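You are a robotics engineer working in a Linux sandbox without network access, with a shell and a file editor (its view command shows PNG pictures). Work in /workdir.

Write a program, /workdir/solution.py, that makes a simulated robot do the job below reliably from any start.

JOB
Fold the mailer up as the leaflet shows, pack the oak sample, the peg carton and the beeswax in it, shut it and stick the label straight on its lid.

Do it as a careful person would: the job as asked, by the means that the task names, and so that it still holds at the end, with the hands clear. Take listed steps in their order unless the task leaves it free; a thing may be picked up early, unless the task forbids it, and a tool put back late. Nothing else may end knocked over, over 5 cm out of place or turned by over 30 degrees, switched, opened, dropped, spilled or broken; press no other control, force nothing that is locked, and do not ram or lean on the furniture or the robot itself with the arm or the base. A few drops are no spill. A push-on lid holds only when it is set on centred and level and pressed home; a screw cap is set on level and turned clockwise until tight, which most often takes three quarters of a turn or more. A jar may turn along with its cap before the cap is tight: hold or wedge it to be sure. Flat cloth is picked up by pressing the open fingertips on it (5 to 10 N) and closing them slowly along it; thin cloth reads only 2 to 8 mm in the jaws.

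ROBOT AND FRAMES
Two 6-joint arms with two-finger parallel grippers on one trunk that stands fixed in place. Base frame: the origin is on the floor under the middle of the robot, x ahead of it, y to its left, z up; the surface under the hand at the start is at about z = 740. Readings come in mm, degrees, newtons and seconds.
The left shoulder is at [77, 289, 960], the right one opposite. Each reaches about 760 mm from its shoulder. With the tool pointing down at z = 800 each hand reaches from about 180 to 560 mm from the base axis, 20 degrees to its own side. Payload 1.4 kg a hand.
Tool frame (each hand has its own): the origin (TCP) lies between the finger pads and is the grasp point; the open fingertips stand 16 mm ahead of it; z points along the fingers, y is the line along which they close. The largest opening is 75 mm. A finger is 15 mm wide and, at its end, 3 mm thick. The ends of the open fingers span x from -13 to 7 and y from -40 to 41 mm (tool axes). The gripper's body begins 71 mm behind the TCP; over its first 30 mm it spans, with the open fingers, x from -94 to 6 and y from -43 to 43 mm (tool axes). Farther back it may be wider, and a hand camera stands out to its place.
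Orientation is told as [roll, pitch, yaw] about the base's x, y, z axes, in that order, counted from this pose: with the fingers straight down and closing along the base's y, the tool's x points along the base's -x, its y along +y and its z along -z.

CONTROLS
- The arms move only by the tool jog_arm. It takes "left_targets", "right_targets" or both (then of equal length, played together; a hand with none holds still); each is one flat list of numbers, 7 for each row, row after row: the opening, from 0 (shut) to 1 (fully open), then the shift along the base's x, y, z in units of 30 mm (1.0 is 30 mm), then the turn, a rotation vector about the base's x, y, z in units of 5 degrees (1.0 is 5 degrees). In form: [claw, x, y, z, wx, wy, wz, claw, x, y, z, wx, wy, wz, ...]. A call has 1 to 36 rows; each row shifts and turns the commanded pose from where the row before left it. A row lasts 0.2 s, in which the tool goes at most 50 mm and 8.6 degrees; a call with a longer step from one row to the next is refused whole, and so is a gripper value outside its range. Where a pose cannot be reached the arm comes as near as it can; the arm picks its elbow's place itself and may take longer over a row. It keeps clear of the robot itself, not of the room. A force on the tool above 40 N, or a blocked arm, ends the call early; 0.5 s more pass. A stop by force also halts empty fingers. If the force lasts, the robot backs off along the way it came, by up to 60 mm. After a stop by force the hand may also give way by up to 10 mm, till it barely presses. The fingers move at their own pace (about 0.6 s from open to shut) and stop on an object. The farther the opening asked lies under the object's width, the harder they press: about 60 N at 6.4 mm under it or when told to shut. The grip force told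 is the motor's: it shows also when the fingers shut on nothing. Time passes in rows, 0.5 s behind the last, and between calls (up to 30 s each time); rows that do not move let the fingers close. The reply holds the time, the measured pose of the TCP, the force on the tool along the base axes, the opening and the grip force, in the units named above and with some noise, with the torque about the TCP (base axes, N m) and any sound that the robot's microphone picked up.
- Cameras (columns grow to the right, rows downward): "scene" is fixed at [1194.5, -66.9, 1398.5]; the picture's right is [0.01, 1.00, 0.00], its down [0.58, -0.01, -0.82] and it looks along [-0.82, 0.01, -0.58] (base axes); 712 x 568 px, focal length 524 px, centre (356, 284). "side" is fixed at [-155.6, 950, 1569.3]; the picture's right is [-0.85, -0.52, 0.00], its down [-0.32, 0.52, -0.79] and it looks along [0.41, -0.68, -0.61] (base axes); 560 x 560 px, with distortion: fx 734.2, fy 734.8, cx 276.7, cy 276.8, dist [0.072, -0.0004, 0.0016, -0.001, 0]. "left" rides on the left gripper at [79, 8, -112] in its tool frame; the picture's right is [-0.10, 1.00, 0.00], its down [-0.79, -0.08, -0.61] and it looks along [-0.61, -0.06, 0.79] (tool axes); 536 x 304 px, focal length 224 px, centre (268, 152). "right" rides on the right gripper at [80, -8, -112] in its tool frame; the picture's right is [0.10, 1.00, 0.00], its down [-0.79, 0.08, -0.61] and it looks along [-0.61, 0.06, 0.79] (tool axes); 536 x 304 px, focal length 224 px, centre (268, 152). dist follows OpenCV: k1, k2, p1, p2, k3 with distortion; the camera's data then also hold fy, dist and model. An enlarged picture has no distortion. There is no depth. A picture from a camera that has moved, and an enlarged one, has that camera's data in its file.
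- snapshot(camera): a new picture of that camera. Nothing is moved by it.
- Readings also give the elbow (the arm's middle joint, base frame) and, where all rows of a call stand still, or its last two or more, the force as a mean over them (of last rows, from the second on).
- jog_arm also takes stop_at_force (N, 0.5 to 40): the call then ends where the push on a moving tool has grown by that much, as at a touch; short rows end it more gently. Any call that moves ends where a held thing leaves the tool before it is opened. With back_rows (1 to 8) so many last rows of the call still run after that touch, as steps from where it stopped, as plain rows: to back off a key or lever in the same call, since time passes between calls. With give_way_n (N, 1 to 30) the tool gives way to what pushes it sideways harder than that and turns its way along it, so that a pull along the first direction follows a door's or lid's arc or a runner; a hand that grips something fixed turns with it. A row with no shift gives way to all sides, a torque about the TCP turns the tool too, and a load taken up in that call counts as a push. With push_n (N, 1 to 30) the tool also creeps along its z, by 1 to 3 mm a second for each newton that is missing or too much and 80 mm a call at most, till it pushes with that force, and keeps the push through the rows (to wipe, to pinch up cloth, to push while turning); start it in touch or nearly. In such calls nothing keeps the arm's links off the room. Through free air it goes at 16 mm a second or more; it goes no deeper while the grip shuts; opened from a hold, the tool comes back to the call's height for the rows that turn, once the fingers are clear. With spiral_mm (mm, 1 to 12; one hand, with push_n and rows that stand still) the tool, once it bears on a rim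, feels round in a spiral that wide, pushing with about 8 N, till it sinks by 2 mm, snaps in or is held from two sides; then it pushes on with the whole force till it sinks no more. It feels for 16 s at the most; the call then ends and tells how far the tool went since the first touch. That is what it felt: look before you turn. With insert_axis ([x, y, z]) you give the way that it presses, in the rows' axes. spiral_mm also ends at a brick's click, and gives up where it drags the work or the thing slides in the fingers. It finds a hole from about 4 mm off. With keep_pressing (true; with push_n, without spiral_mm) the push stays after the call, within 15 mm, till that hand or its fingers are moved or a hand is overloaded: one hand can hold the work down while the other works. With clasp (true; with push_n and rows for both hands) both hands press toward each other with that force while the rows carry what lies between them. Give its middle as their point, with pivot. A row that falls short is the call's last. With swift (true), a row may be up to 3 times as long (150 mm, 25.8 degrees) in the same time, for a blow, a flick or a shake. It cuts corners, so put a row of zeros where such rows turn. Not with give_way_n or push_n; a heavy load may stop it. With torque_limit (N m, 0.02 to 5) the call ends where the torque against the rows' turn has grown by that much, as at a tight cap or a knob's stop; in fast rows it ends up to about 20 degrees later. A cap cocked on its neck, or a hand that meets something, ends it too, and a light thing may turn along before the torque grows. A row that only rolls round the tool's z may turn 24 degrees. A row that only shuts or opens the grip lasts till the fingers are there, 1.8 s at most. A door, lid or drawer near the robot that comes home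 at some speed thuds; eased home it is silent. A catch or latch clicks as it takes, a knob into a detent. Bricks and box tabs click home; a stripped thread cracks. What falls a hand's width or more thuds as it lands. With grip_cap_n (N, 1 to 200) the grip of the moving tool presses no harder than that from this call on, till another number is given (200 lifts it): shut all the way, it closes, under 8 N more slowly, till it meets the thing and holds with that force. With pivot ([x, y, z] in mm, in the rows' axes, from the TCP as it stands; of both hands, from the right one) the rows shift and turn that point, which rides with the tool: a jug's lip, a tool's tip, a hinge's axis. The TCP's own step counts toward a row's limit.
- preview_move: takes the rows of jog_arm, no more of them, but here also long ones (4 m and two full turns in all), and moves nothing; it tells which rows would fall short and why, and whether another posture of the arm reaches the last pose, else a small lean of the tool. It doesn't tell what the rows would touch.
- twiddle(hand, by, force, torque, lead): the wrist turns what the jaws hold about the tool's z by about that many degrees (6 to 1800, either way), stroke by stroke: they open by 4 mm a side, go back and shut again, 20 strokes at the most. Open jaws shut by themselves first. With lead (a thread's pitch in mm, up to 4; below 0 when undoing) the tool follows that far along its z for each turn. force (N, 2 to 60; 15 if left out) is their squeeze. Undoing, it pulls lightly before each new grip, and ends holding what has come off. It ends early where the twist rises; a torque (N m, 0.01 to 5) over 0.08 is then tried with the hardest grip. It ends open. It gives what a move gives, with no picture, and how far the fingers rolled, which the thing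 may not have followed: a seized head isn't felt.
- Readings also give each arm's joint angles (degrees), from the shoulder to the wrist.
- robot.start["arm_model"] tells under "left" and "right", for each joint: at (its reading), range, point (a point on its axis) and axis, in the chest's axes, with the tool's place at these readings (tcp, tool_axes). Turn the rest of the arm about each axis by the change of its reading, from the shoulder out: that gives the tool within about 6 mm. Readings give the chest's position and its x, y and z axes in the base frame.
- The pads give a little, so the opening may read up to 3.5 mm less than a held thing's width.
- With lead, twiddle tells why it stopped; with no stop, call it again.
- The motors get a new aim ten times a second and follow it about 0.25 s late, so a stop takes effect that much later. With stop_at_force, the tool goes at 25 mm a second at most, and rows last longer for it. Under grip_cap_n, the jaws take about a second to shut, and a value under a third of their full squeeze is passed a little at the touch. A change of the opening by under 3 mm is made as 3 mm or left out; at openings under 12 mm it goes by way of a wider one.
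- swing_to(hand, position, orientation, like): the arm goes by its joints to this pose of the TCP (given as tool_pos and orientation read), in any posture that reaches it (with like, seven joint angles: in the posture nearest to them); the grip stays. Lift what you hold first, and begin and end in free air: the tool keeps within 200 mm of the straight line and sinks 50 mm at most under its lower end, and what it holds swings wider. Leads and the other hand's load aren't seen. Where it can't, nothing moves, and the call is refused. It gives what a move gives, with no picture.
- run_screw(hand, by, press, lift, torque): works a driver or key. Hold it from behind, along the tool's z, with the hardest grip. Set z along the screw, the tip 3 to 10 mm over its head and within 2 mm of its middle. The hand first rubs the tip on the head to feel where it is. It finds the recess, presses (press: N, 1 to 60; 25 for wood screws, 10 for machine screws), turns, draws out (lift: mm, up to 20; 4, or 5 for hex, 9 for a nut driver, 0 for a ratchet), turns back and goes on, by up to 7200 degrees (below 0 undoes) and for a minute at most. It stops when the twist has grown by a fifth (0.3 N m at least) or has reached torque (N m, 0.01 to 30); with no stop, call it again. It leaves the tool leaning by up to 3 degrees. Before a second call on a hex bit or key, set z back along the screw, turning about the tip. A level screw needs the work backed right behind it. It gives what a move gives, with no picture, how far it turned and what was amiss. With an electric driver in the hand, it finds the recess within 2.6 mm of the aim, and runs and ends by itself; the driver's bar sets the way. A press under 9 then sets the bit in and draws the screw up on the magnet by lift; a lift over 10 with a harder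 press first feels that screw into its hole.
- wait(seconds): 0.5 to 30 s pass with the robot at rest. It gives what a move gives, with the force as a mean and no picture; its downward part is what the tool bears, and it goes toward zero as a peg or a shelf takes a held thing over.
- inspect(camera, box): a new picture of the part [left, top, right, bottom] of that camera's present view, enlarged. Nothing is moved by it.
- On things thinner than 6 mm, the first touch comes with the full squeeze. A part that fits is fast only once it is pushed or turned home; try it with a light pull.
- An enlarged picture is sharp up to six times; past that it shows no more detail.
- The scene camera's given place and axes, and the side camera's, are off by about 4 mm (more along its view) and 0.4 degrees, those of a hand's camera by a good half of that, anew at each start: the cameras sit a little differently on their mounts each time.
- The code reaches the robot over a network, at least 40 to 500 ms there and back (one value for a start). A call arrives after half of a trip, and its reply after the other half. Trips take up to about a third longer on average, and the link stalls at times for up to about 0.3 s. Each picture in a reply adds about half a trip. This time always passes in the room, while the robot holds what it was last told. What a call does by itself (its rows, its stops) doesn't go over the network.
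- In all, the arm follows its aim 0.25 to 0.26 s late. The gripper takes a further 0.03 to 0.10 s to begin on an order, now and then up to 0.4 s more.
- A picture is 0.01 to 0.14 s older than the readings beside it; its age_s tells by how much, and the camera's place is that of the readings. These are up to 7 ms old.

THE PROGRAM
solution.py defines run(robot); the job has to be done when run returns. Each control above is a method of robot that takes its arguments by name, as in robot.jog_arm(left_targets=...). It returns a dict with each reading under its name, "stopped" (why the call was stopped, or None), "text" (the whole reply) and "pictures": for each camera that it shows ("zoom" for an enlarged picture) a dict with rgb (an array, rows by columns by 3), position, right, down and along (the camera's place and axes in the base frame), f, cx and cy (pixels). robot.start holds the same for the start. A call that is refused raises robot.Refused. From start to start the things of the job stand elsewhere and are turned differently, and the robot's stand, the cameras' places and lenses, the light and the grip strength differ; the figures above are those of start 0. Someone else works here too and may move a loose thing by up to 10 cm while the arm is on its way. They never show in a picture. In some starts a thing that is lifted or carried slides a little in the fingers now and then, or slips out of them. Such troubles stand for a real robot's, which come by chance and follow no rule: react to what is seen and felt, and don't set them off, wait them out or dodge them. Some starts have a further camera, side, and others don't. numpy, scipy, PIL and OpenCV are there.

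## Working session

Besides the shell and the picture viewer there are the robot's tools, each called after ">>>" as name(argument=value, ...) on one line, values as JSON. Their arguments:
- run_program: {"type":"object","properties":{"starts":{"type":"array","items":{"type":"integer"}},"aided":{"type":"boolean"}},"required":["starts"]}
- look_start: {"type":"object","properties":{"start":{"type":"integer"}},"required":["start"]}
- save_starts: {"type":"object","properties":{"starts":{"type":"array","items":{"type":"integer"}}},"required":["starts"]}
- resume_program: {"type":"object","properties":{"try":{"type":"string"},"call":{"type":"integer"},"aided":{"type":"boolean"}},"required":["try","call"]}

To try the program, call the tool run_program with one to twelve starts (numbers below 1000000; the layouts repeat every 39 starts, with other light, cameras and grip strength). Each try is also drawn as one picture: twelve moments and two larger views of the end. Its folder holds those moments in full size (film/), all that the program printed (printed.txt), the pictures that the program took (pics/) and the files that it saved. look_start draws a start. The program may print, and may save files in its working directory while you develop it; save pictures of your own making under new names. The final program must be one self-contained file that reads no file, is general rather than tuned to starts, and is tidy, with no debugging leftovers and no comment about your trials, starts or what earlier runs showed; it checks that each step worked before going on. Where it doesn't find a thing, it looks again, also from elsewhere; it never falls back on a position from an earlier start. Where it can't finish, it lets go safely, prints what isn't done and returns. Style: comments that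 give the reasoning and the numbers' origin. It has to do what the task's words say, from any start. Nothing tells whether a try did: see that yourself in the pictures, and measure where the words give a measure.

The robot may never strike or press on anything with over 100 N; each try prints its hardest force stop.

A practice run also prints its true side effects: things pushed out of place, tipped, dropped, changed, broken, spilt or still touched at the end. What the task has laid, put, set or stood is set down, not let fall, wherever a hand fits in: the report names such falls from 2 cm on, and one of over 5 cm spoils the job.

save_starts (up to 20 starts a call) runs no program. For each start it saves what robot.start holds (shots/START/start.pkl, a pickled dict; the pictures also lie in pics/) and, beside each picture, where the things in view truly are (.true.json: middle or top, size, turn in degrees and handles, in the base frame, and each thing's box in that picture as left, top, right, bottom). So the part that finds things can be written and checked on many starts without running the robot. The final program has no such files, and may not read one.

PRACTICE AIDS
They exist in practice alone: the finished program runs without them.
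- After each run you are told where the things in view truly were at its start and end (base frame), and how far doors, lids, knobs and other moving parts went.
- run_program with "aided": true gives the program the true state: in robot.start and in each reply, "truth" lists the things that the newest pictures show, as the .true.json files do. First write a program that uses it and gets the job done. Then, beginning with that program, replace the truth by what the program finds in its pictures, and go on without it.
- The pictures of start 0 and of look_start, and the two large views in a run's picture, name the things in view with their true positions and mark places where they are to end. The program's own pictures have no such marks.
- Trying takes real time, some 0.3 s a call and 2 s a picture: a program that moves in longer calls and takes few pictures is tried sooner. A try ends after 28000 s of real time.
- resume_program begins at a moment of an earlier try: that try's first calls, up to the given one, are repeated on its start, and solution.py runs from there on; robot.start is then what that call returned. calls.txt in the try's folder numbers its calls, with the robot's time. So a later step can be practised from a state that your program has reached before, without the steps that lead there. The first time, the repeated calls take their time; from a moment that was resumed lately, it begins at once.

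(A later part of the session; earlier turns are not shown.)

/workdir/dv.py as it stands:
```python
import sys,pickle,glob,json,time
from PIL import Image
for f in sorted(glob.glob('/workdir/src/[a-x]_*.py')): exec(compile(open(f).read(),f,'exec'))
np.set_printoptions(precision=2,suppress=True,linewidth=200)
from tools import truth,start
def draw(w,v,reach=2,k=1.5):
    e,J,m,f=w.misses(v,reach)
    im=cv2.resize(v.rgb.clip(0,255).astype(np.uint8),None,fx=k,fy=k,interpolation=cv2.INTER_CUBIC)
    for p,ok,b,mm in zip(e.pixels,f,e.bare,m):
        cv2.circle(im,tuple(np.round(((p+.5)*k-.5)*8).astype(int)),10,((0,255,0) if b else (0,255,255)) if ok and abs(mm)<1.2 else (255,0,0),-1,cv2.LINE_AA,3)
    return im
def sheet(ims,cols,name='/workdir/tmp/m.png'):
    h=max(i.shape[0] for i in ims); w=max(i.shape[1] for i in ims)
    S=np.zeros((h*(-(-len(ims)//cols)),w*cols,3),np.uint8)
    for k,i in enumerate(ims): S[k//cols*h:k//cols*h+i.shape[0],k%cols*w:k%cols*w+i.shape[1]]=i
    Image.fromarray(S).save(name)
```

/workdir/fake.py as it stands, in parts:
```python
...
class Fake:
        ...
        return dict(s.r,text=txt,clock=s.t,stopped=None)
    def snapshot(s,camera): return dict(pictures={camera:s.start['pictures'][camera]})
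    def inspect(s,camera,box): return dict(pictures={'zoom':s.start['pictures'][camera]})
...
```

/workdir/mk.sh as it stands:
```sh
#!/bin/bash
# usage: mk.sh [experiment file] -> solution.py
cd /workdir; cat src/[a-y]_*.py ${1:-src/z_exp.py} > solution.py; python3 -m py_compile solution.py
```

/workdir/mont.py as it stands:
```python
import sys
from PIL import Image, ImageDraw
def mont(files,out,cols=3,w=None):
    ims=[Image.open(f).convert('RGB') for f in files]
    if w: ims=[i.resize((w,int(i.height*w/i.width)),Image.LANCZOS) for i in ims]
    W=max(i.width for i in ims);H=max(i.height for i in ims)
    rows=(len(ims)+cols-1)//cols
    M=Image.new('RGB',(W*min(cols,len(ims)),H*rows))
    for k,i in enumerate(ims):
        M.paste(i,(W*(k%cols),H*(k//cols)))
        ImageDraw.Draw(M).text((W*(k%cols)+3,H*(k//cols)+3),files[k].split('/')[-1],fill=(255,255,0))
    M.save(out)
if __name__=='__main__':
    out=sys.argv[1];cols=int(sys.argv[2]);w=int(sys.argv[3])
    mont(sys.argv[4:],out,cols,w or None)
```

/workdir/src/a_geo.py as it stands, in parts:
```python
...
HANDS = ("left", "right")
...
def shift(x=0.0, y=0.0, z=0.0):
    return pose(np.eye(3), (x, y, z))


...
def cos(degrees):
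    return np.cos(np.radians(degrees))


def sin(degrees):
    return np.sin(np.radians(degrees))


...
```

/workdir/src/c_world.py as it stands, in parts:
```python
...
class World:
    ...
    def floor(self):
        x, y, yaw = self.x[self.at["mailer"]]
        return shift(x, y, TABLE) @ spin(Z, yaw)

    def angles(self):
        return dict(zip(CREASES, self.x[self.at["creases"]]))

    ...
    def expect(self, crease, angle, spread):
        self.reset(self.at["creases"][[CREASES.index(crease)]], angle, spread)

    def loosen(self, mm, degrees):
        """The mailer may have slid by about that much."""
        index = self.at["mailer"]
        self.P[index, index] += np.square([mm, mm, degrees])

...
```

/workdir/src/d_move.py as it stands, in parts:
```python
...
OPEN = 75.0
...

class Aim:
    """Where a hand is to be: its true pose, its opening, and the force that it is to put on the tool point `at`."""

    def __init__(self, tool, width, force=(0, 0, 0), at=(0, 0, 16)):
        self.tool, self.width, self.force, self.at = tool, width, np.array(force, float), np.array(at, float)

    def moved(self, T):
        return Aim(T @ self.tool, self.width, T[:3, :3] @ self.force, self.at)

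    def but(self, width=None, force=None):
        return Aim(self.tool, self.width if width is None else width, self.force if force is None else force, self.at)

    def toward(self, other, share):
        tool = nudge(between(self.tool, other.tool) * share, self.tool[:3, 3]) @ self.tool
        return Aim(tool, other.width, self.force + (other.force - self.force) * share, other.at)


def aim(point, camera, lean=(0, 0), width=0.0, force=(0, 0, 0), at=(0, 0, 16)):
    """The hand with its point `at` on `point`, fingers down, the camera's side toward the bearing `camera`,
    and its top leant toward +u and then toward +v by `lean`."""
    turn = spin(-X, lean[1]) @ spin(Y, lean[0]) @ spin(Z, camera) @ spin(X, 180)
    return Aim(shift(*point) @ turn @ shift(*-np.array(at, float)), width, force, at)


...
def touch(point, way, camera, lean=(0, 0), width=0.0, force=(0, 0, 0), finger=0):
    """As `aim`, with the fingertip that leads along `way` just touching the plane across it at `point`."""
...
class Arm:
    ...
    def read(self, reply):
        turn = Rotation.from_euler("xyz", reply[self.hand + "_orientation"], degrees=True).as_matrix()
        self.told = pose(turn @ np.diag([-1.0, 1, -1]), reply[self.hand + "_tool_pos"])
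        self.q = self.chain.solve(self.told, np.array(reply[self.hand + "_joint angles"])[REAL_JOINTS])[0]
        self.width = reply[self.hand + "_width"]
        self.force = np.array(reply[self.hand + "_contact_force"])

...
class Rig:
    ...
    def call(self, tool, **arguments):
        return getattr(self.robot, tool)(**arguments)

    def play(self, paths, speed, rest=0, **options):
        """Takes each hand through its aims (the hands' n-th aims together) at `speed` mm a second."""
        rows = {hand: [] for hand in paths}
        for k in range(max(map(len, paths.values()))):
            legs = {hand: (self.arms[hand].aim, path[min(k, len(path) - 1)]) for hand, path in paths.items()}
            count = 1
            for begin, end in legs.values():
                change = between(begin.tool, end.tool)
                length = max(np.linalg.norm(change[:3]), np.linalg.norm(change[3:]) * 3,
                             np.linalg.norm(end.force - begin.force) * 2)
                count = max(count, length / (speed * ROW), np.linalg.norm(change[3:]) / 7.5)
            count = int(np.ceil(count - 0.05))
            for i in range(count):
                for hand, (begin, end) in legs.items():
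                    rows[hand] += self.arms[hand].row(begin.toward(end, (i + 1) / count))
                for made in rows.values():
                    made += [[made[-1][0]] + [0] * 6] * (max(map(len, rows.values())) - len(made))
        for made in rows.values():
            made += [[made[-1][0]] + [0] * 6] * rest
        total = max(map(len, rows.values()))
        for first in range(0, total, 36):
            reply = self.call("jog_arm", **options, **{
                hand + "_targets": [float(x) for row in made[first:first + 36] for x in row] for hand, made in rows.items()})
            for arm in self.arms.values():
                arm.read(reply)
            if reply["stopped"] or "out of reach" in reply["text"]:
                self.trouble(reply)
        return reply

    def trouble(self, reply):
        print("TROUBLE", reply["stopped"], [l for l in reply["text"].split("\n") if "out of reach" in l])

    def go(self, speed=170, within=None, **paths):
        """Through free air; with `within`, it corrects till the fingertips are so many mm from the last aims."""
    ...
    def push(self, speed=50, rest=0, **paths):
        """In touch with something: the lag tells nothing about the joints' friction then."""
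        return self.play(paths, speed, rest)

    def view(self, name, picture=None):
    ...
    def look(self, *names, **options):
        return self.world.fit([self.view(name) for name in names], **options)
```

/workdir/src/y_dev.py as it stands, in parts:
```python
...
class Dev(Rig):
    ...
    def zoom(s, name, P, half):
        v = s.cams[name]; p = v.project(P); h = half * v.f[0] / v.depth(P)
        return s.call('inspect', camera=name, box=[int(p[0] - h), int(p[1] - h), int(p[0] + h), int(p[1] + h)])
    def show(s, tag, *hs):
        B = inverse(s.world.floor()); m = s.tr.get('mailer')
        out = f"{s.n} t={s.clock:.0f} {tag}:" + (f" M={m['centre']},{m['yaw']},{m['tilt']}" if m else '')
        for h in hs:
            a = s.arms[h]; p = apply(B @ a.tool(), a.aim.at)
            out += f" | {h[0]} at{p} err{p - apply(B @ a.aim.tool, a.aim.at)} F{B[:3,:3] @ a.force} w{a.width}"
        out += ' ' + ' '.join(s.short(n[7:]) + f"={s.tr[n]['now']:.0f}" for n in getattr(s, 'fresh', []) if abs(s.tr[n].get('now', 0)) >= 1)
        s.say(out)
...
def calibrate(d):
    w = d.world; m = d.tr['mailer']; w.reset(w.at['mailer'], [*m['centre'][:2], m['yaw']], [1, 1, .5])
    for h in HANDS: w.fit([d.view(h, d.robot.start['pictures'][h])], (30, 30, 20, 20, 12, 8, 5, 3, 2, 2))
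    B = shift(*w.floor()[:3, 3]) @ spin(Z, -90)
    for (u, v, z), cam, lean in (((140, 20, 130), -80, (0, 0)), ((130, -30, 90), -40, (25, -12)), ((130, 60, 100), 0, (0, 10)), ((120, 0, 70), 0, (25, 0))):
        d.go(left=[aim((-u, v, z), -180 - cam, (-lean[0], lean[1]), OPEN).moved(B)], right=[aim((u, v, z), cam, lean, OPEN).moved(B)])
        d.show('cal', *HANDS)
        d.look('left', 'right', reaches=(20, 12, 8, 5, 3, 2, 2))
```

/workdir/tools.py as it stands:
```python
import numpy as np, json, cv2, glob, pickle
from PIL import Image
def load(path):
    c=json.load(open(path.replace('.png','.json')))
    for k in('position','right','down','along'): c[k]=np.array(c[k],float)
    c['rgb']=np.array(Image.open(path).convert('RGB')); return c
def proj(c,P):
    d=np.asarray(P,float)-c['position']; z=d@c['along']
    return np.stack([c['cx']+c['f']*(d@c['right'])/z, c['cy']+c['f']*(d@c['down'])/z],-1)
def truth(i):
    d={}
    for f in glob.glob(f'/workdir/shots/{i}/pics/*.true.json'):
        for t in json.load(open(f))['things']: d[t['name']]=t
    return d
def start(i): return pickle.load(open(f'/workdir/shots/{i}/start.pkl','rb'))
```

View /workdir/start0/pics/000_scene.png

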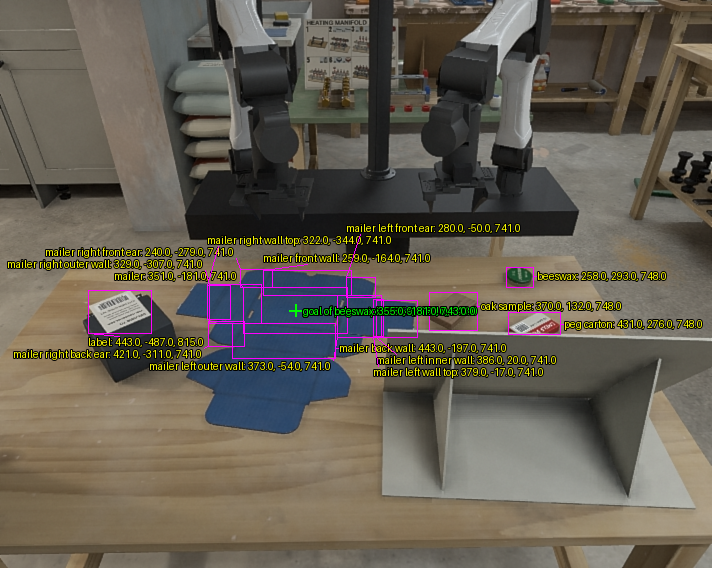

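```bash
cd /workdir; ls runs/003_start4/pics runs/013_start7 runs/013_start7/pics; cat shots/32/pics/000_scene.true.json | head -c 5000; python3 t5.py; ls tmp
```

```text
runs/003_start4/pics:
000_left.json
000_left.png
000_right.json
000_right.png
000_scene.json
000_scene.png
000_side.json
000_side.png
001_zoom.json
001_zoom.png
002_zoom.json
002_zoom.png
003_zoom.json
003_zoom.png
004_zoom.json
004_zoom.png
005_zoom.json
005_zoom.png
006_zoom.json
006_zoom.png
007_zoom.json
007_zoom.png
008_zoom.json
008_zoom.png
009_zoom.json
009_zoom.png
010_zoom.json
010_zoom.png
011_zoom.json
011_zoom.png
012_zoom.json
012_zoom.png
013_zoom.json
013_zoom.png
014_zoom.json
014_zoom.png

runs/013_start7:
calls.txt
film
film.png
log.pkl
log.txt
pics
printed.txt
solution.py

runs/013_start7/pics:
000_left.json
000_left.png
000_right.json
000_right.png
000_scene.json
000_scene.png
000_side.json
000_side.png
002_left.json
002_left.png
003_right.json
003_right.png
005_left.json
005_left.png
006_right.json
006_right.png
009_left.json
009_left.png
010_right.json
010_right.png
012_left.json
012_left.png
013_right.json
013_right.png
018_left.json
018_left.png
019_right.json
019_right.png
024_left.json
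024_left.png
025_right.json
025_right.png
031_left.json
031_left.png
032_right.json
032_right.png
038_left.json
038_left.png
039_right.json
039_right.png
045_left.json
045_left.png
046_right.json
046_right.png
{"time_s": 0.0, "things": [{"name": "mailer", "centre": [353.0, -7.0, 741.0], "size": [186.0, 118.0, 3.0], "yaw": -92.0, "tilt": 0, "foot_top_z": [740.0, 743.0], "box": [378, 246, 480, 326]}, {"name": "oak sample", "centre": [530.0, 212.0, 748.0], "size": [95.0, 52.0, 16.0], "yaw": 17.0, "tilt": 0, "foot_top_z": [740.0, 756.0], "box": [249, 312, 313, 346]}, {"name": "mailer inside", "top": [357.0, -7.0, 743.0], "size": [142.0, 91.0], "yaw": -92.0}, {"name": "peg carton", "centre": [457.0, 341.0, 748.0], "size": [85.0, 50.0, 16.0], "yaw": 40.0, "tilt": 0, "foot_top_z": [740.0, 756.0], "box": [249, 379, 313, 423]}, {"name": "beeswax", "centre": [287.0, 333.0, 748.0], "size": [54.0, 54.0, 17.0], "yaw": 145.0, "tilt": 0, "foot_top_z": [740.0, 757.0], "box": [372, 418, 412, 457]}, {"name": "label", "centre": [359.0, -343.0, 815.0], "size": [76.0, 100.0, 0.0], "yaw": -80.0, "tilt": 0, "foot_top_z": [814.0, 816.0], "box": [473, 149, 512, 172]}, {"name": "mailer left inner wall", "centre": [359.0, 196.0, 741.0], "handles": [[360.0, 223.0, 741.0]], "moves": "turns", "axis": [1.0, -0.03, 0.0], "pivot": [358.0, 162.0, 741.0], "now": 0.0, "shut_open": [90.0, 0.0], "box": [342, 332, 425, 385]}, {"name": "mailer right outer wall", "centre": [349.0, -134.0, 741.0], "moves": "turns", "axis": [-1.0, 0.03, 0.0], "pivot": [350.0, -100.0, 741.0], "now": -0.0, "shut_open": [90.0, 0.0], "box": [422, 226, 491, 263]}, {"name": "mailer left wall top", "centre": [358.0, 159.0, 741.0], "moves": "turns", "axis": [1.0, -0.03, 0.0], "pivot": [358.0, 156.0, 741.0], "now": 0.0, "shut_open": [90.0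, 0.0], "box": [360, 330, 426, 355]}, {"name": "mailer right front ear", "centre": [257.0, -120.0, 741.0], "handles": [[261.0, -141.0, 741.0]], "moves": "turns", "axis": [-1.0, 0.03, 0.0], "pivot": [256.0, -94.0, 741.0], "now": -0.0, "shut_open": [90.0, 0.0], "box": [481, 248, 518, 274]}, {"name": "mailer right wall top", "centre": [348.0, -172.0, 741.0], "moves": "turns", "axis": [-1.0, 0.03, 0.0], "pivot": [348.0, -169.0, 741.0], "now": 0.0, "shut_open": [90.0, 0.0], "box": [434, 225, 490, 242]}, {"name": "mailer left outer wall", "centre": [357.0, 121.0, 741.0], "moves": "turns", "axis": [1.0, -0.03, 0.0], "pivot": [356.0, 87.0, 741.0], "now": -0.0, "shut_open": [90.0, 0.0], "box": [359, 304, 443, 354]}, {"name": "mailer right inner wall", "centre": [347.0, -210.0, 741.0], "handles": [[346.0, -236.0, 741.0]], "moves": "turns", "axis": [-1.0, 0.03, 0.0], "pivot": [348.0, -176.0, 741.0], "now": 0.0, "shut_open": [90.0, 0.0], "box": [436, 209, 499, 241]}, {"name": "mailer left front ear", "centre": [264.0, 112.0, 741.0], "handles": [[269.0, 133.0, 741.0]], "moves": "turns", "axis": [1.0, -0.03, 0.0], "pivot": [261.0, 86.0, 741.0], "now": -0.0, "shut_open": [90.0, 0.0], "box": [435, 325, 483, 357]}, {"name": "mailer front wall", "centre": [260.0, -4.0, 741.0], "moves": "turns", "axis": [0.03, 1.0, 0.0], "pivot": [294.0, -5.0, 741.0], "now": 0.0, "shut_open": [90.0, 0.0], "box": [444, 264, 516, 339]}, {"name": "mailer right back ear", "centre": [442.0, -125.0, 741.0], "handles": [[437.0, -146.0, 741.0]], "moves": "turns", "axis": [-1.0, 0.03, 0.0], "pivot": [445.0, -99.0, 741.0], "now": 0.0, "shut_open": [90.0, 0.0]}]}a.png
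b.png
fake
m.png
rect.npy
sc0.png
sc12.png
sc18.png
sc24.png
sc30.png
sc36.png
sc6.png
```

View /workdir/runs/003_start4/pics/010_zoom.png

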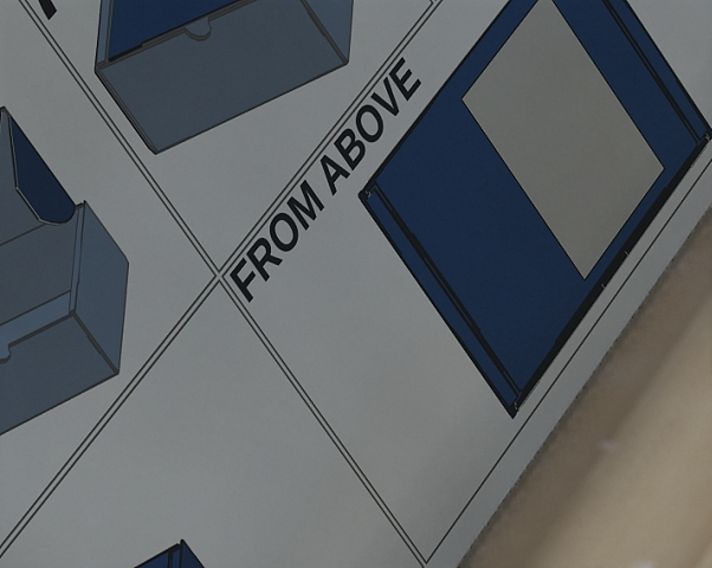

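```bash
cd /workdir; cp tmp/m.png tmp/layouts.png; python3 mont.py tmp/a.png 3 520 runs/003_start4/pics/00[1-9]_zoom.png; python3 mont.py tmp/b.png 3 520 runs/003_start4/pics/01[0-4]_zoom.png
```

```text
(no output)
```

View /workdir/tmp/a.png

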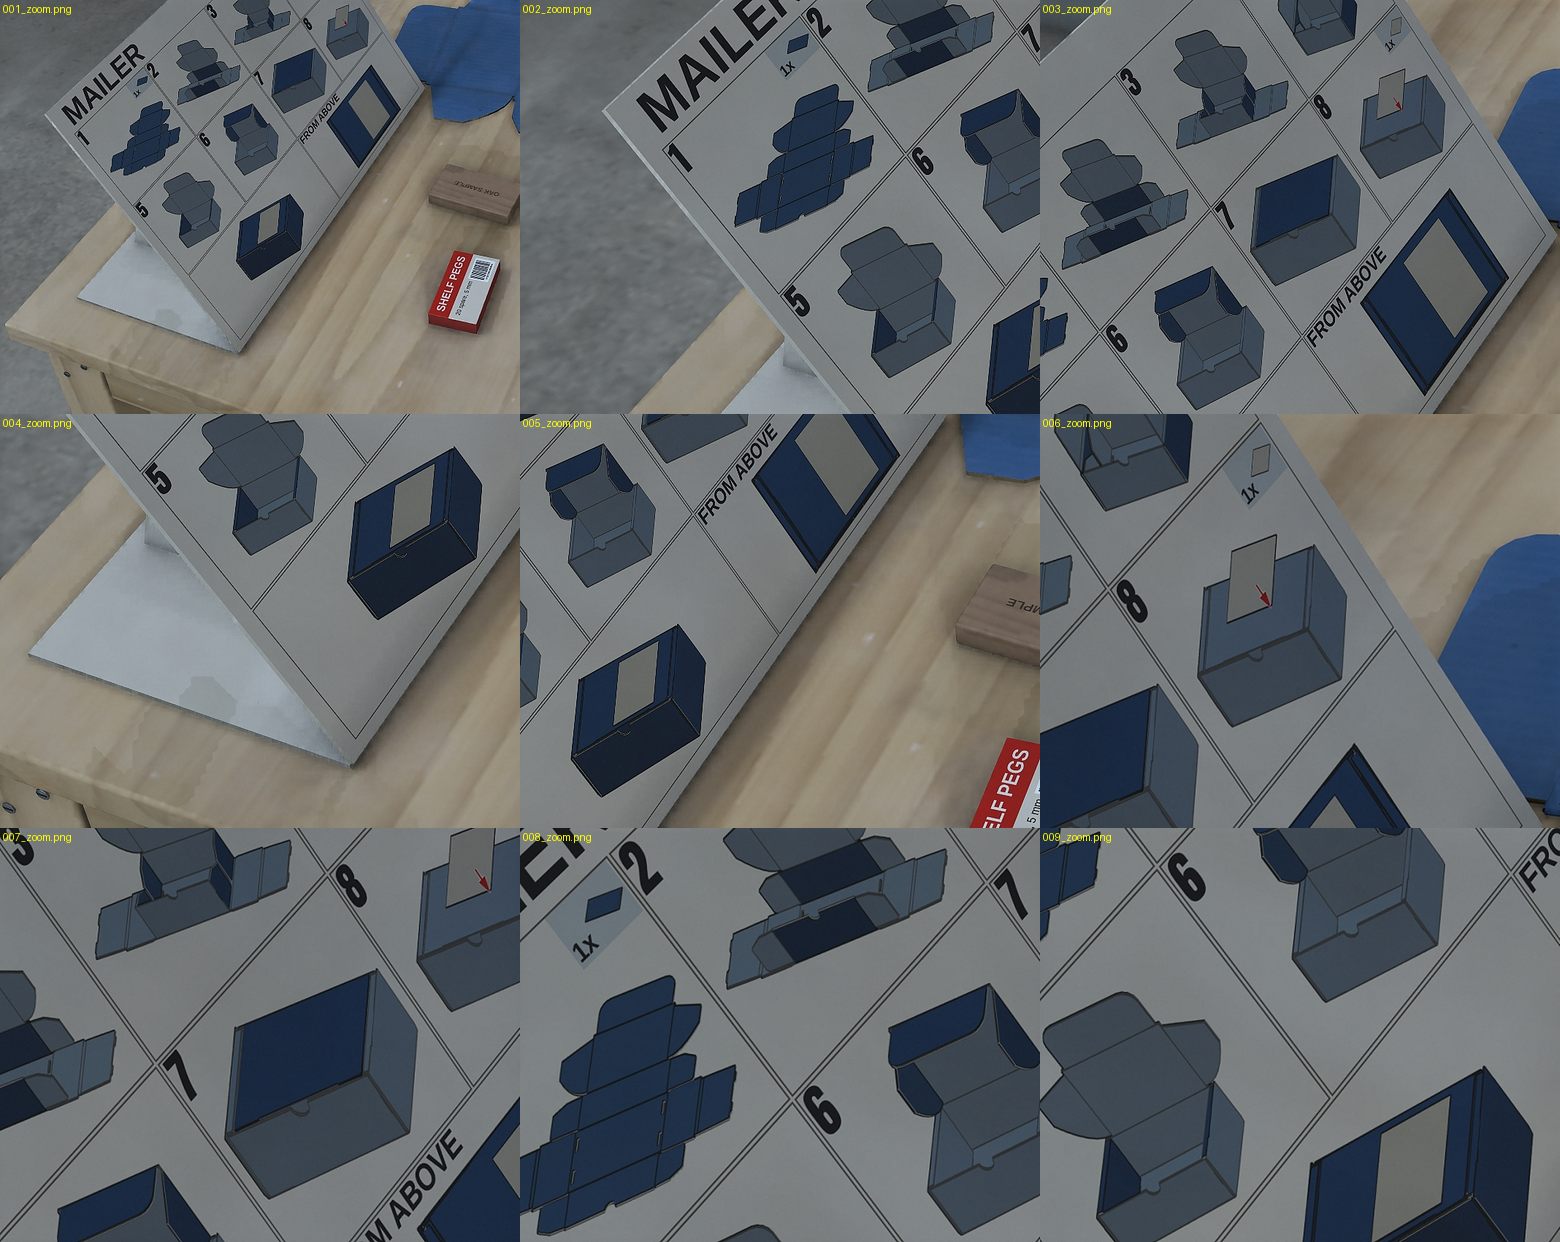

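View /workdir/tmp/layouts.png

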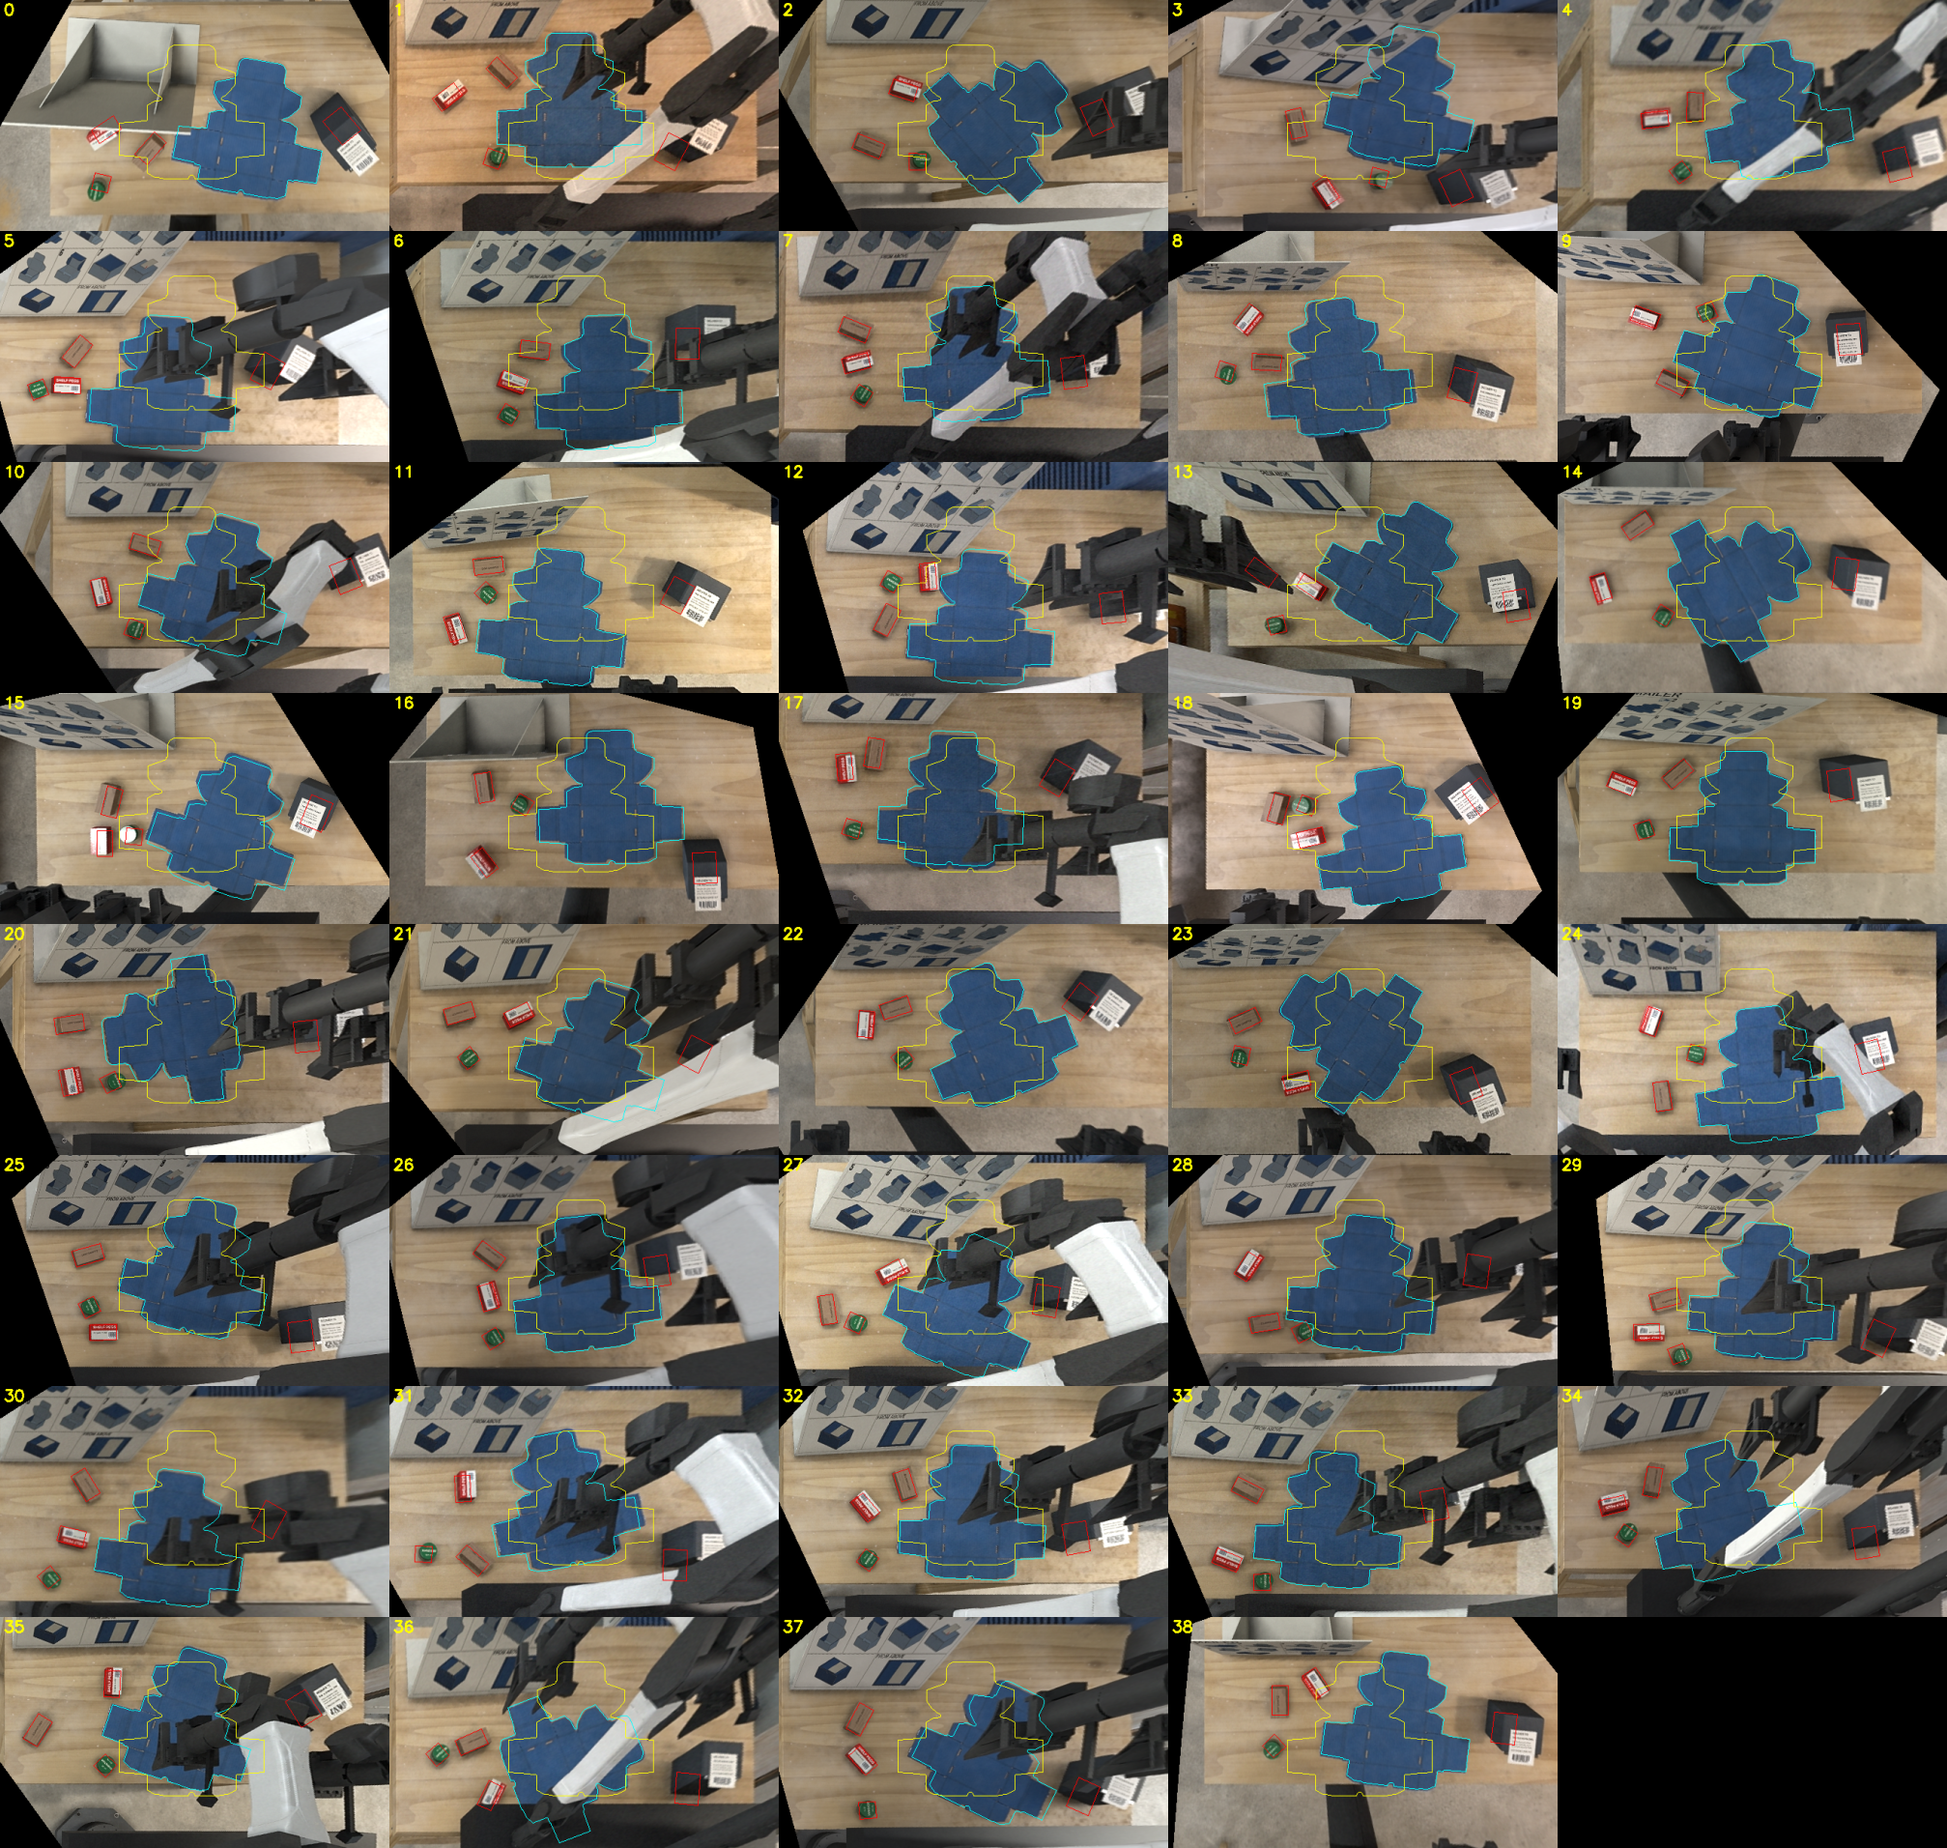

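```bash
cd /workdir; grep -h -E "out of reach|commanded|stopped|STOP" runs/*/log.txt runs/*/printed.txt | cut -c1-700 | sort | uniq | head -12; python3 - <<'E'
import pickle
L=pickle.load(open('runs/013_start7/log.pkl','rb'))
print(L['log'][5]['r']['text']); print(L['log'][5]['r'].keys()); print(L['start']['arm_model']['right']['range'])
E
```

```text
   13 ["right hand out of reach, approached as far as the arm can: row 4 (row 4: the arm would meet the robot's body; short by 3.0 mm and 1.0 degrees)"]
   20 ["right hand out of reach, approached as far as the arm can: row 2 (row 2: the arm would meet the robot's body; short by 10.0 mm and 1.0 degrees)"]
   22 ['right hand out of reach, approached as far as the arm can: row 2 (row 2: the arm would meet the other arm; short by 5.0 mm and 1.0 degrees)']
   24 ['right hand out of reach, approached as far as the arm can: row 1 (row 1: the arm would meet the other arm; short by 12.0 mm and 1.0 degrees)']
   25 ["left hand out of reach, approached as far as the arm can: row 2 (row 2: the arm would meet the robot's body; short by 8.0 mm and 6.0 degrees)"]
   25 ['right hand out of reach, approached as far as the arm can: row 1 (row 1: the arm would meet the other arm; short by 6.0 mm and 0.0 degrees)']
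   26 ["left hand out of reach, approached as far as the arm can: row 1 (row 1: the arm would meet the robot's body; short by 25.0 mm and 1.0 degrees)"]
   27 ["left hand out of reach, approached as far as the arm can: row 1 (row 1: the arm would meet the robot's body; short by 18.0 mm and 3.0 degrees)", "right hand out of reach, approached as far as the arm can: row 1 (row 1: the arm would meet the robot's body; short by 8.0 mm and 1.0 degrees)"]
   27 ['right hand out of reach, approached as far as the arm can: row 1 (row 1: the arm would meet the other arm; short by 4.0 mm and 0.0 degrees)']
   28 ['right hand out of reach, approached as far as the arm can: row 1 (row 1: the arm would meet the other arm; short by 4.0 mm and 0.0 degrees)']
   28 ['right hand out of reach, approached as far as the arm can: row 1 (row 1: the arm would meet the other arm; short by 5.0 mm and 0.0 degrees)']
   43 ['right hand out of reach, approached as far as the arm can: row 1 (row 1: the arm would meet the other arm; short by 4.0 mm and 0.0 degrees)']
clock: 11.0
left_tool_pos: [247.1, 159.5, 762.2]
left_orientation: [2.2, -3.1, -84.8]
left_contact_force: [-0.9, 3.6, 2.2]
left_wrist_torque: [-0.02, -0.01, -0.1]
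left_width: 75.1
left_grip_force: 0.0
left_joint angles: [43.7, 18.6, 0.0, 140.0, 17.6, 89.7, -41.0]
left_elbow: [135.0, 228.0, 1209.8]
right_tool_pos: [275.7, -206.8, 762.3]
right_orientation: [-3.2, 0.4, 98.8]
right_contact_force: [1.1, -1.3, 2.6]
right_wrist_torque: [0.02, 0.14, 0.03]
right_width: 75.1
right_grip_force: 0.1
right_joint angles: [34.4, 17.4, 0.0, 142.8, 17.1, 91.8, -64.5]
right_elbow: [142.1, -243.8, 1212.2]
left joints allow a turn about the tool's z of: [10.0, -170.0]
right joints allow a turn about the tool's z of: [200.0, -20.0]
chest position: [0.2, 0.1, 960.0]
chest axes: [[1.0, 0.0, 0.0], [0.0, 1.0, 0.0], [0.0, 0.0, 1.0]]
dict_keys(['stopped', 'text', 'clock', 'left_tool_pos', 'left_orientation', 'left_contact_force', 'left_wrist_torque', 'left_width', 'left_grip_force', 'left_joint angles', 'left_elbow', 'right_tool_pos', 'right_orientation', 'right_contact_force', 'right_wrist_torque', 'right_width', 'right_grip_force', 'right_joint angles', 'right_elbow', "left joints allow a turn about the tool's z of", "right joints allow a turn about the tool's z of", 'chest position', 'chest axes'])
[[-148.0, 173.0], [-88.0, 118.0], [0.0, 0.0], [2.0, 175.0], [-88.0, 88.0], [2.0, 178.0], [-118.0, 118.0]]
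```

```bash
cd /workdir; python3 - <<'E'
import re
s=open('src/d_move.py').read()
s=s.replace('''            if reply["stopped"] or "out of reach" in reply["text"]:
                self.trouble(reply)
        return reply

    def trouble(self, reply):
        print("TROUBLE", reply["stopped"], [l for l in reply["text"].split("\\n") if "out of reach" in l])
''','''            if reply["stopped"] or "out of reach" in reply["text"]:
                raise Hindered(reply["stopped"] or "a pose was out of reach")
        return reply
''')
s=s.replace('''class Aim:
''','''class Hindered(Exception):
    """A step did not go as it should."""


class Aim:
''',1)
open('src/d_move.py','w').write(s)
s=open('fake.py').read()
s=s.replace("    def snapshot(s,camera)","    def wait(s,seconds): s.t+=seconds; return dict(s.r,text='clock',clock=s.t,stopped=None)\n    def snapshot(s,camera)")
open('fake.py','w').write(s)
s=open('src/y_dev.py').read()
s=s.replace("((130, 60, 100), 0, (0, 10))","((130, 20, 100), 0, (5, 0))")
open('src/y_dev.py','w').write(s)
E
cat > src/z_exp.py <<'E'
def experiment(d):
    w = d.world; calibrate(d)
    V = int(os.environ.get('V') or os.getcwd().split('start')[-1]) // 39
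    def F(*aims): return [a.moved(w.floor()) for a in aims]
    def hold(h, p, cam, lean, f=20):
        a = touch((*p, 3), -Z, cam, lean)
        d.go(**{h: F(a.moved(shift(z=40)), a.moved(shift(z=6)))}); d.push(**{h: F(a, a.but(force=-f * Z))})
    def unhold(h):
        a = d.arms[h].aim; d.push(**{h: [a.but(force=0 * Z)]}); d.go(**{h: [a.but(force=0 * Z).moved(shift(z=40))]})
    def far(z, t, width, f): return aim((40, -55.5, z), 0, (0, t), width, -f * Z, at=(0, -width / 2, 16.3))
    d.go(right=F(far(40, 2.3, 75, 0), far(8, 2.3, 75, 0)), left=F(aim((-150, 0, 110), 180, (-15, 0), OPEN)), within=1); w.loosen(1, .5); d.look('left', 'right')
    t0 = [-1.5, -1, -2.2][V]
    d.go(right=F(far(6, t0, 75, 0)), within=1)
    d.push(right=F(far(3, t0, 75, 0), far(3, t0, 75, 12)), speed=40); d.show('down', 'right')
    d.push(right=F(far(3, t0, 69, 12)), rest=2); d.show('closed', 'right')
    d.push(right=F(far(3, 12, 69, 12), far(3, 26, 69, 12)), speed=50); d.show('tilted', 'right')
    d.zoom('scene', w.floor()[:3, 3], 150); d.view('right')
    d.push(right=F(far(3, 20, 75, 5), far(3, 20, 75, 0), far(60, 10, 75, 0))); d.show('released', 'right')
    w.expect('front', 14, 8); w.loosen(2, 1); d.look('right', 'left')
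    def behind(a, r=56, gap=0):
        n = np.array([0, sin(a), cos(a)])
        return touch(np.array([65, -59 - r * cos(a), 1.5 + r * sin(a)]) - (1.5 + gap) * n, n, 0, (25, -15 + max(a - 90, 0) * .3))
    def under(a, f=0, gap=0): return aim((65, -59 - (68.5 + gap) * cos(a), 1.5 + 68.5 * sin(a)), 0, (25, -15), 0, f * np.array([0, cos(a), -sin(a)]), at=(0, -4, 7))
    a0 = max(w.angles()['front'], 12)
    d.go(right=F(under(50, 0, 50), under(a0, 0, 6)))
    hold('left', (-55, 30), 180, (-30, 5))
    d.push(right=F(under(a0, 3), under(30, 3), under(45, 2), under(60))); d.show('60', *HANDS)
    d.push(right=F(under(45, 0, 20))); d.show('released', *HANDS)
    for top in (90, 110, 130, 150, 165):
        d.push(right=F(*[behind(a) for a in range(top % 20 + 40, top + 1, 20)]), speed=70); d.show(f'to {top}', *HANDS)
        if top > 140: d.zoom('scene', w.floor()[:3, 3], 200)
        d.push(right=F(*[behind(a) for a in range(top, 49, -20)], behind(50, 60, 8)), speed=70); d.show(f'released', *HANDS)
    d.call('wait', seconds=10); d.show('waited')
E
./mk.sh; V=0 python3 fake.py 25 17
```

```text
start 25 cpu 1.7 42 t=67 waited: M=[405.0, -4.0
   19 ["gap 16 ('palm', 'wrist') row 9"] < 19 t=18 tilted
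   25 ['right bar 0 wrist'] < 28 t=28 60
   28 ['right bar 3 wrist'] < 28 t=28 60
start 17 cpu 1.9 42 t=66 waited: M=[422.0, 64.0
   19 ['right joint -11 j4 [ 46.  87.  20.  88.  72. -46.]', "gap 11 ('palm', 'wrist') row 9"] < 19 t=17 tilted
   22 ["gap 15 ('palm', 'wrist') row 0"] < 22 t=19 released
   25 ['right bar 21 wrist'] < 28 t=27 60
```

```bash
cd /workdir; python3 - <<'E'
from tools import *
for i in range(39):
    t=truth(i); m=t['mailer']; s=start(i)
    print(i,[int(x) for x in m['centre'][:2]],int(m['yaw']),'| label',[int(x) for x in t['label']['centre'][:2]],int(t['label']['yaw']),'|',*[[int(x) for x in t[k]['centre'][:2]]+[int(t[k]['yaw'])] for k in('oak sample','peg carton','beeswax') if k in t],'side' in s['pictures'],[int(x) for x in s['pictures']['scene']['position']])
E
```

```text
0 [351, -181] -100 | label [443, -487] -50 | [370, 132, -42] [431, 276, -57] [258, 293, -12] True [1194, -66, 1398]
1 [437, 38] -90 | label [360, -294] -118 | [615, 257, -134] [537, 432, 128] [336, 284, 161] True [-367, 1283, 1899]
2 [402, -41] -139 | label [471, -411] -67 | [377, 330, 68] [558, 217, -108] [327, 172, -91] True [108, 793, 1417]
3 [456, -129] -101 | label [242, -312] -65 | [451, 205, 13] [233, 109, -146] [276, -62, -104] True [212, 832, 1375]
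4 [412, -100] -81 | label [318, -481] -75 | [504, 176, -1] [463, 306, -84] [292, 222, -53] True [133, 1001, 1678]
5 [271, 93] -94 | label [397, -247] -119 | [461, 371, -39] [351, 403, -92] [337, 497, -69] True [180, 915, 1493]
6 [274, -94] -88 | label [486, -346] -91 | [466, 149, -97] [361, 220, 70] [255, 235, 60] True [57, 1013, 1698]
7 [366, -20] -87 | label [393, -336] -83 | [531, 375, -112] [423, 370, -75] [318, 352, 148] True [-431, 1143, 1993]
8 [326, 70] -84 | label [351, -332] -105 | [426, 302, 86] [569, 365, 141] [396, 436, 162] True [956, 434, 1637]
9 [403, 6] -109 | label [500, -325] -85 | [360, 247, 64] [572, 336, 71] [589, 137, -68] True [838, -392, 1676]
10 [374, -68] -106 | label [481, -500] -68 | [582, 151, -108] [432, 296, -166] [310, 185, 161] True [-64, 764, 1866]
11 [263, 101] -96 | label [419, -313] -119 | [515, 300, -84] [315, 410, 17] [427, 307, -133] True [839, 388, 1627]
12 [261, -35] -93 | label [379, -460] -84 | [339, 271, 152] [481, 137, 4] [463, 258, 60] True [158, 772, 1459]
13 [428, -89] -120 | label [386, -508] -81 | [493, 318, 53] [447, 157, -123] [322, 268, 103] True [72, -872, 1406]
14 [433, 96] -151 | label [488, -312] -98 | [646, 362, 124] [445, 480, 18] [354, 279, 148] True [129, -665, 1508]
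15 [338, -95] -109 | label [460, -405] -112 | [497, 258, -14] [363, 281, 0] [386, 187, -5] True [740, -642, 1587]
16 [424, -99] -89 | label [284, -401] -88 | [545, 312, -171] [301, 313, -142] [489, 189, -122] True [1152, -178, 1542]
17 [422, 64] -92 | label [576, -281] -121 | [657, 313, -9] [612, 409, 5] [412, 384, -107] True [220, 1079, 1749]
18 [303, -104] -81 | label [515, -392] -53 | [477, 263, 165] [382, 158, -77] [487, 172, 69] True [702, -733, 1423]
19 [357, 22] -91 | label [553, -295] -82 | [588, 232, -49] [557, 414, -111] [407, 340, -162] True [821, 669, 1499]
20 [511, -18] 8 | label [487, -371] -86 | [526, 396, -82] [339, 399, -168] [338, 262, -155] True [105, 1110, 1643]
21 [364, -29] -107 | label [429, -370] -117 | [562, 394, 106] [557, 202, 115] [416, 364, -51] True [-50, 731, 1399]
22 [420, -109] -68 | label [598, -356] -127 | [579, 243, 108] [527, 339, 176] [416, 220, 131] True [830, 613, 1576]
23 [463, -32] -33 | label [328, -346] -69 | [539, 371, -66] [343, 204, 103] [426, 386, -12] True [961, 431, 1675]
24 [277, -68] -83 | label [421, -391] -76 | [293, 281, 8] [535, 316, -19] [428, 171, -105] True [967, -111, 1661]
25 [405, -4] -104 | label [263, -355] -83 | [526, 335, -73] [276, 287, -89] [357, 331, -154] True [160, 759, 1546]
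26 [348, -21] -84 | label [474, -247] -81 | [524, 297, -127] [390, 302, -164] [256, 285, 32] True [897, -295, 1563]
27 [291, 48] -113 | label [378, -246] -99 | [350, 464, -171] [472, 260, 117] [307, 375, 157] True [103, 1080, 1708]
28 [347, 0] -96 | label [475, -380] -98 | [306, 309, 99] [489, 365, 147] [277, 187, -63] True [135, 791, 1484]
29 [325, -38] -94 | label [257, -419] -114 | [384, 273, 105] [279, 333, 91] [206, 231, -158] True [243, 825, 1425]
30 [274, 74] -98 | label [418, -251] -119 | [531, 344, 32] [364, 389, 76] [230, 462, -140] True [1100, 176, 1513]
31 [394, 48] -79 | label [270, -305] -92 | [285, 352, -131] [518, 383, 2] [306, 510, 87] True [-153, 1054, 1702]
32 [353, -7] -92 | label [359, -343] -80 | [530, 212, 17] [457, 341, 40] [287, 333, 145] True [107, 841, 1470]
33 [329, 106] -94 | label [466, -242] -79 | [513, 364, -117] [286, 431, 68] [215, 317, -179] True [92, 863, 1542]
34 [366, 63] -76 | label [344, -378] -82 | [540, 313, 170] [464, 442, 104] [366, 399, 145] True [-611, 1152, 1819]
35 [443, 48] -108 | label [555, -363] -58 | [484, 499, 148] [634, 257, -2] [370, 279, -134] True [240, 708, 1664]
36 [357, 104] -159 | label [294, -345] -94 | [445, 355, -67] [272, 295, 155] [405, 465, 132] True [-578, 1209, 1845]
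37 [343, -45] -116 | label [269, -366] -113 | [519, 358, 151] [386, 349, -138] [224, 333, -176] True [154, 910, 1431]
38 [430, -116] -97 | label [490, -469] -96 | [581, 258, 1] [638, 141, 34] [433, 278, -47] True [263, 637, 1599]
```

```bash
cd /workdir; sed -i 's/(25, -15 + max/(15, -12 + max/; s/0, (25, -15), 0, f/0, (15, -12), 0, f/; s/aim((-150, 0, 110), 180, (-15, 0), OPEN)/aim((-170, 0, 110), 180, (-20, 0), OPEN)/' src/z_exp.py; ./mk.sh; V=0 python3 fake.py 16 38 25 4
```

```text
start 16 cpu 1.6 42 t=67 waited: M=[424.0, -99.
   1 ['left joint 0 j4 [32. 64. 29. 88. 91. 22.]'] < 1 t=4 cal
   27 ['left table -6 palm'] < 28 t=29 60
start 38 cpu 3.1 42 t=67 waited: M=[430.0, -116
   1 ['left joint -11 j4 [34. 73.  9. 88. 89. 24.]'] < 1 t=4 cal
   4 ['left joint -301 j2 [ 35. 118.   2.  88.  87.  12.]', 'left table -163 palm'] < 4 t=6 cal
   7 ['left joint -296 j2 [ 39. 118.   2.  88.  86. -51.]', 'left table -163 palm'] < 7 t=8 cal
   10 ['left joint -287 j2 [ 38. 118.   2.  88.  81. -52.]', 'left table -159 palm'] < 10 t=9 cal
   13 ['left joint -312 j2 [ 29. 118.   2.  88.  71. -68.]', 'left table -155 palm'] < 17 t=14 down
   26 ['left joint -295 j2 [ 31. 118.   2.  88.  68. -65.]', 'left table -155 palm'] < 28 t=29 60
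   27 ['left joint -199 j2 [ 36. 118.   2.  88.  61. -58.]', 'left table -154 palm'] < 28 t=29 60
start 25 cpu 1.7 42 t=66 waited: M=[405.0, -4.0
   25 ['right bar 19 wrist'] < 28 t=28 60
start 4 cpu 1.6 42 t=66 waited: M=[412.0, -100
   27 ['left table -0 palm'] < 28 t=27 60
```

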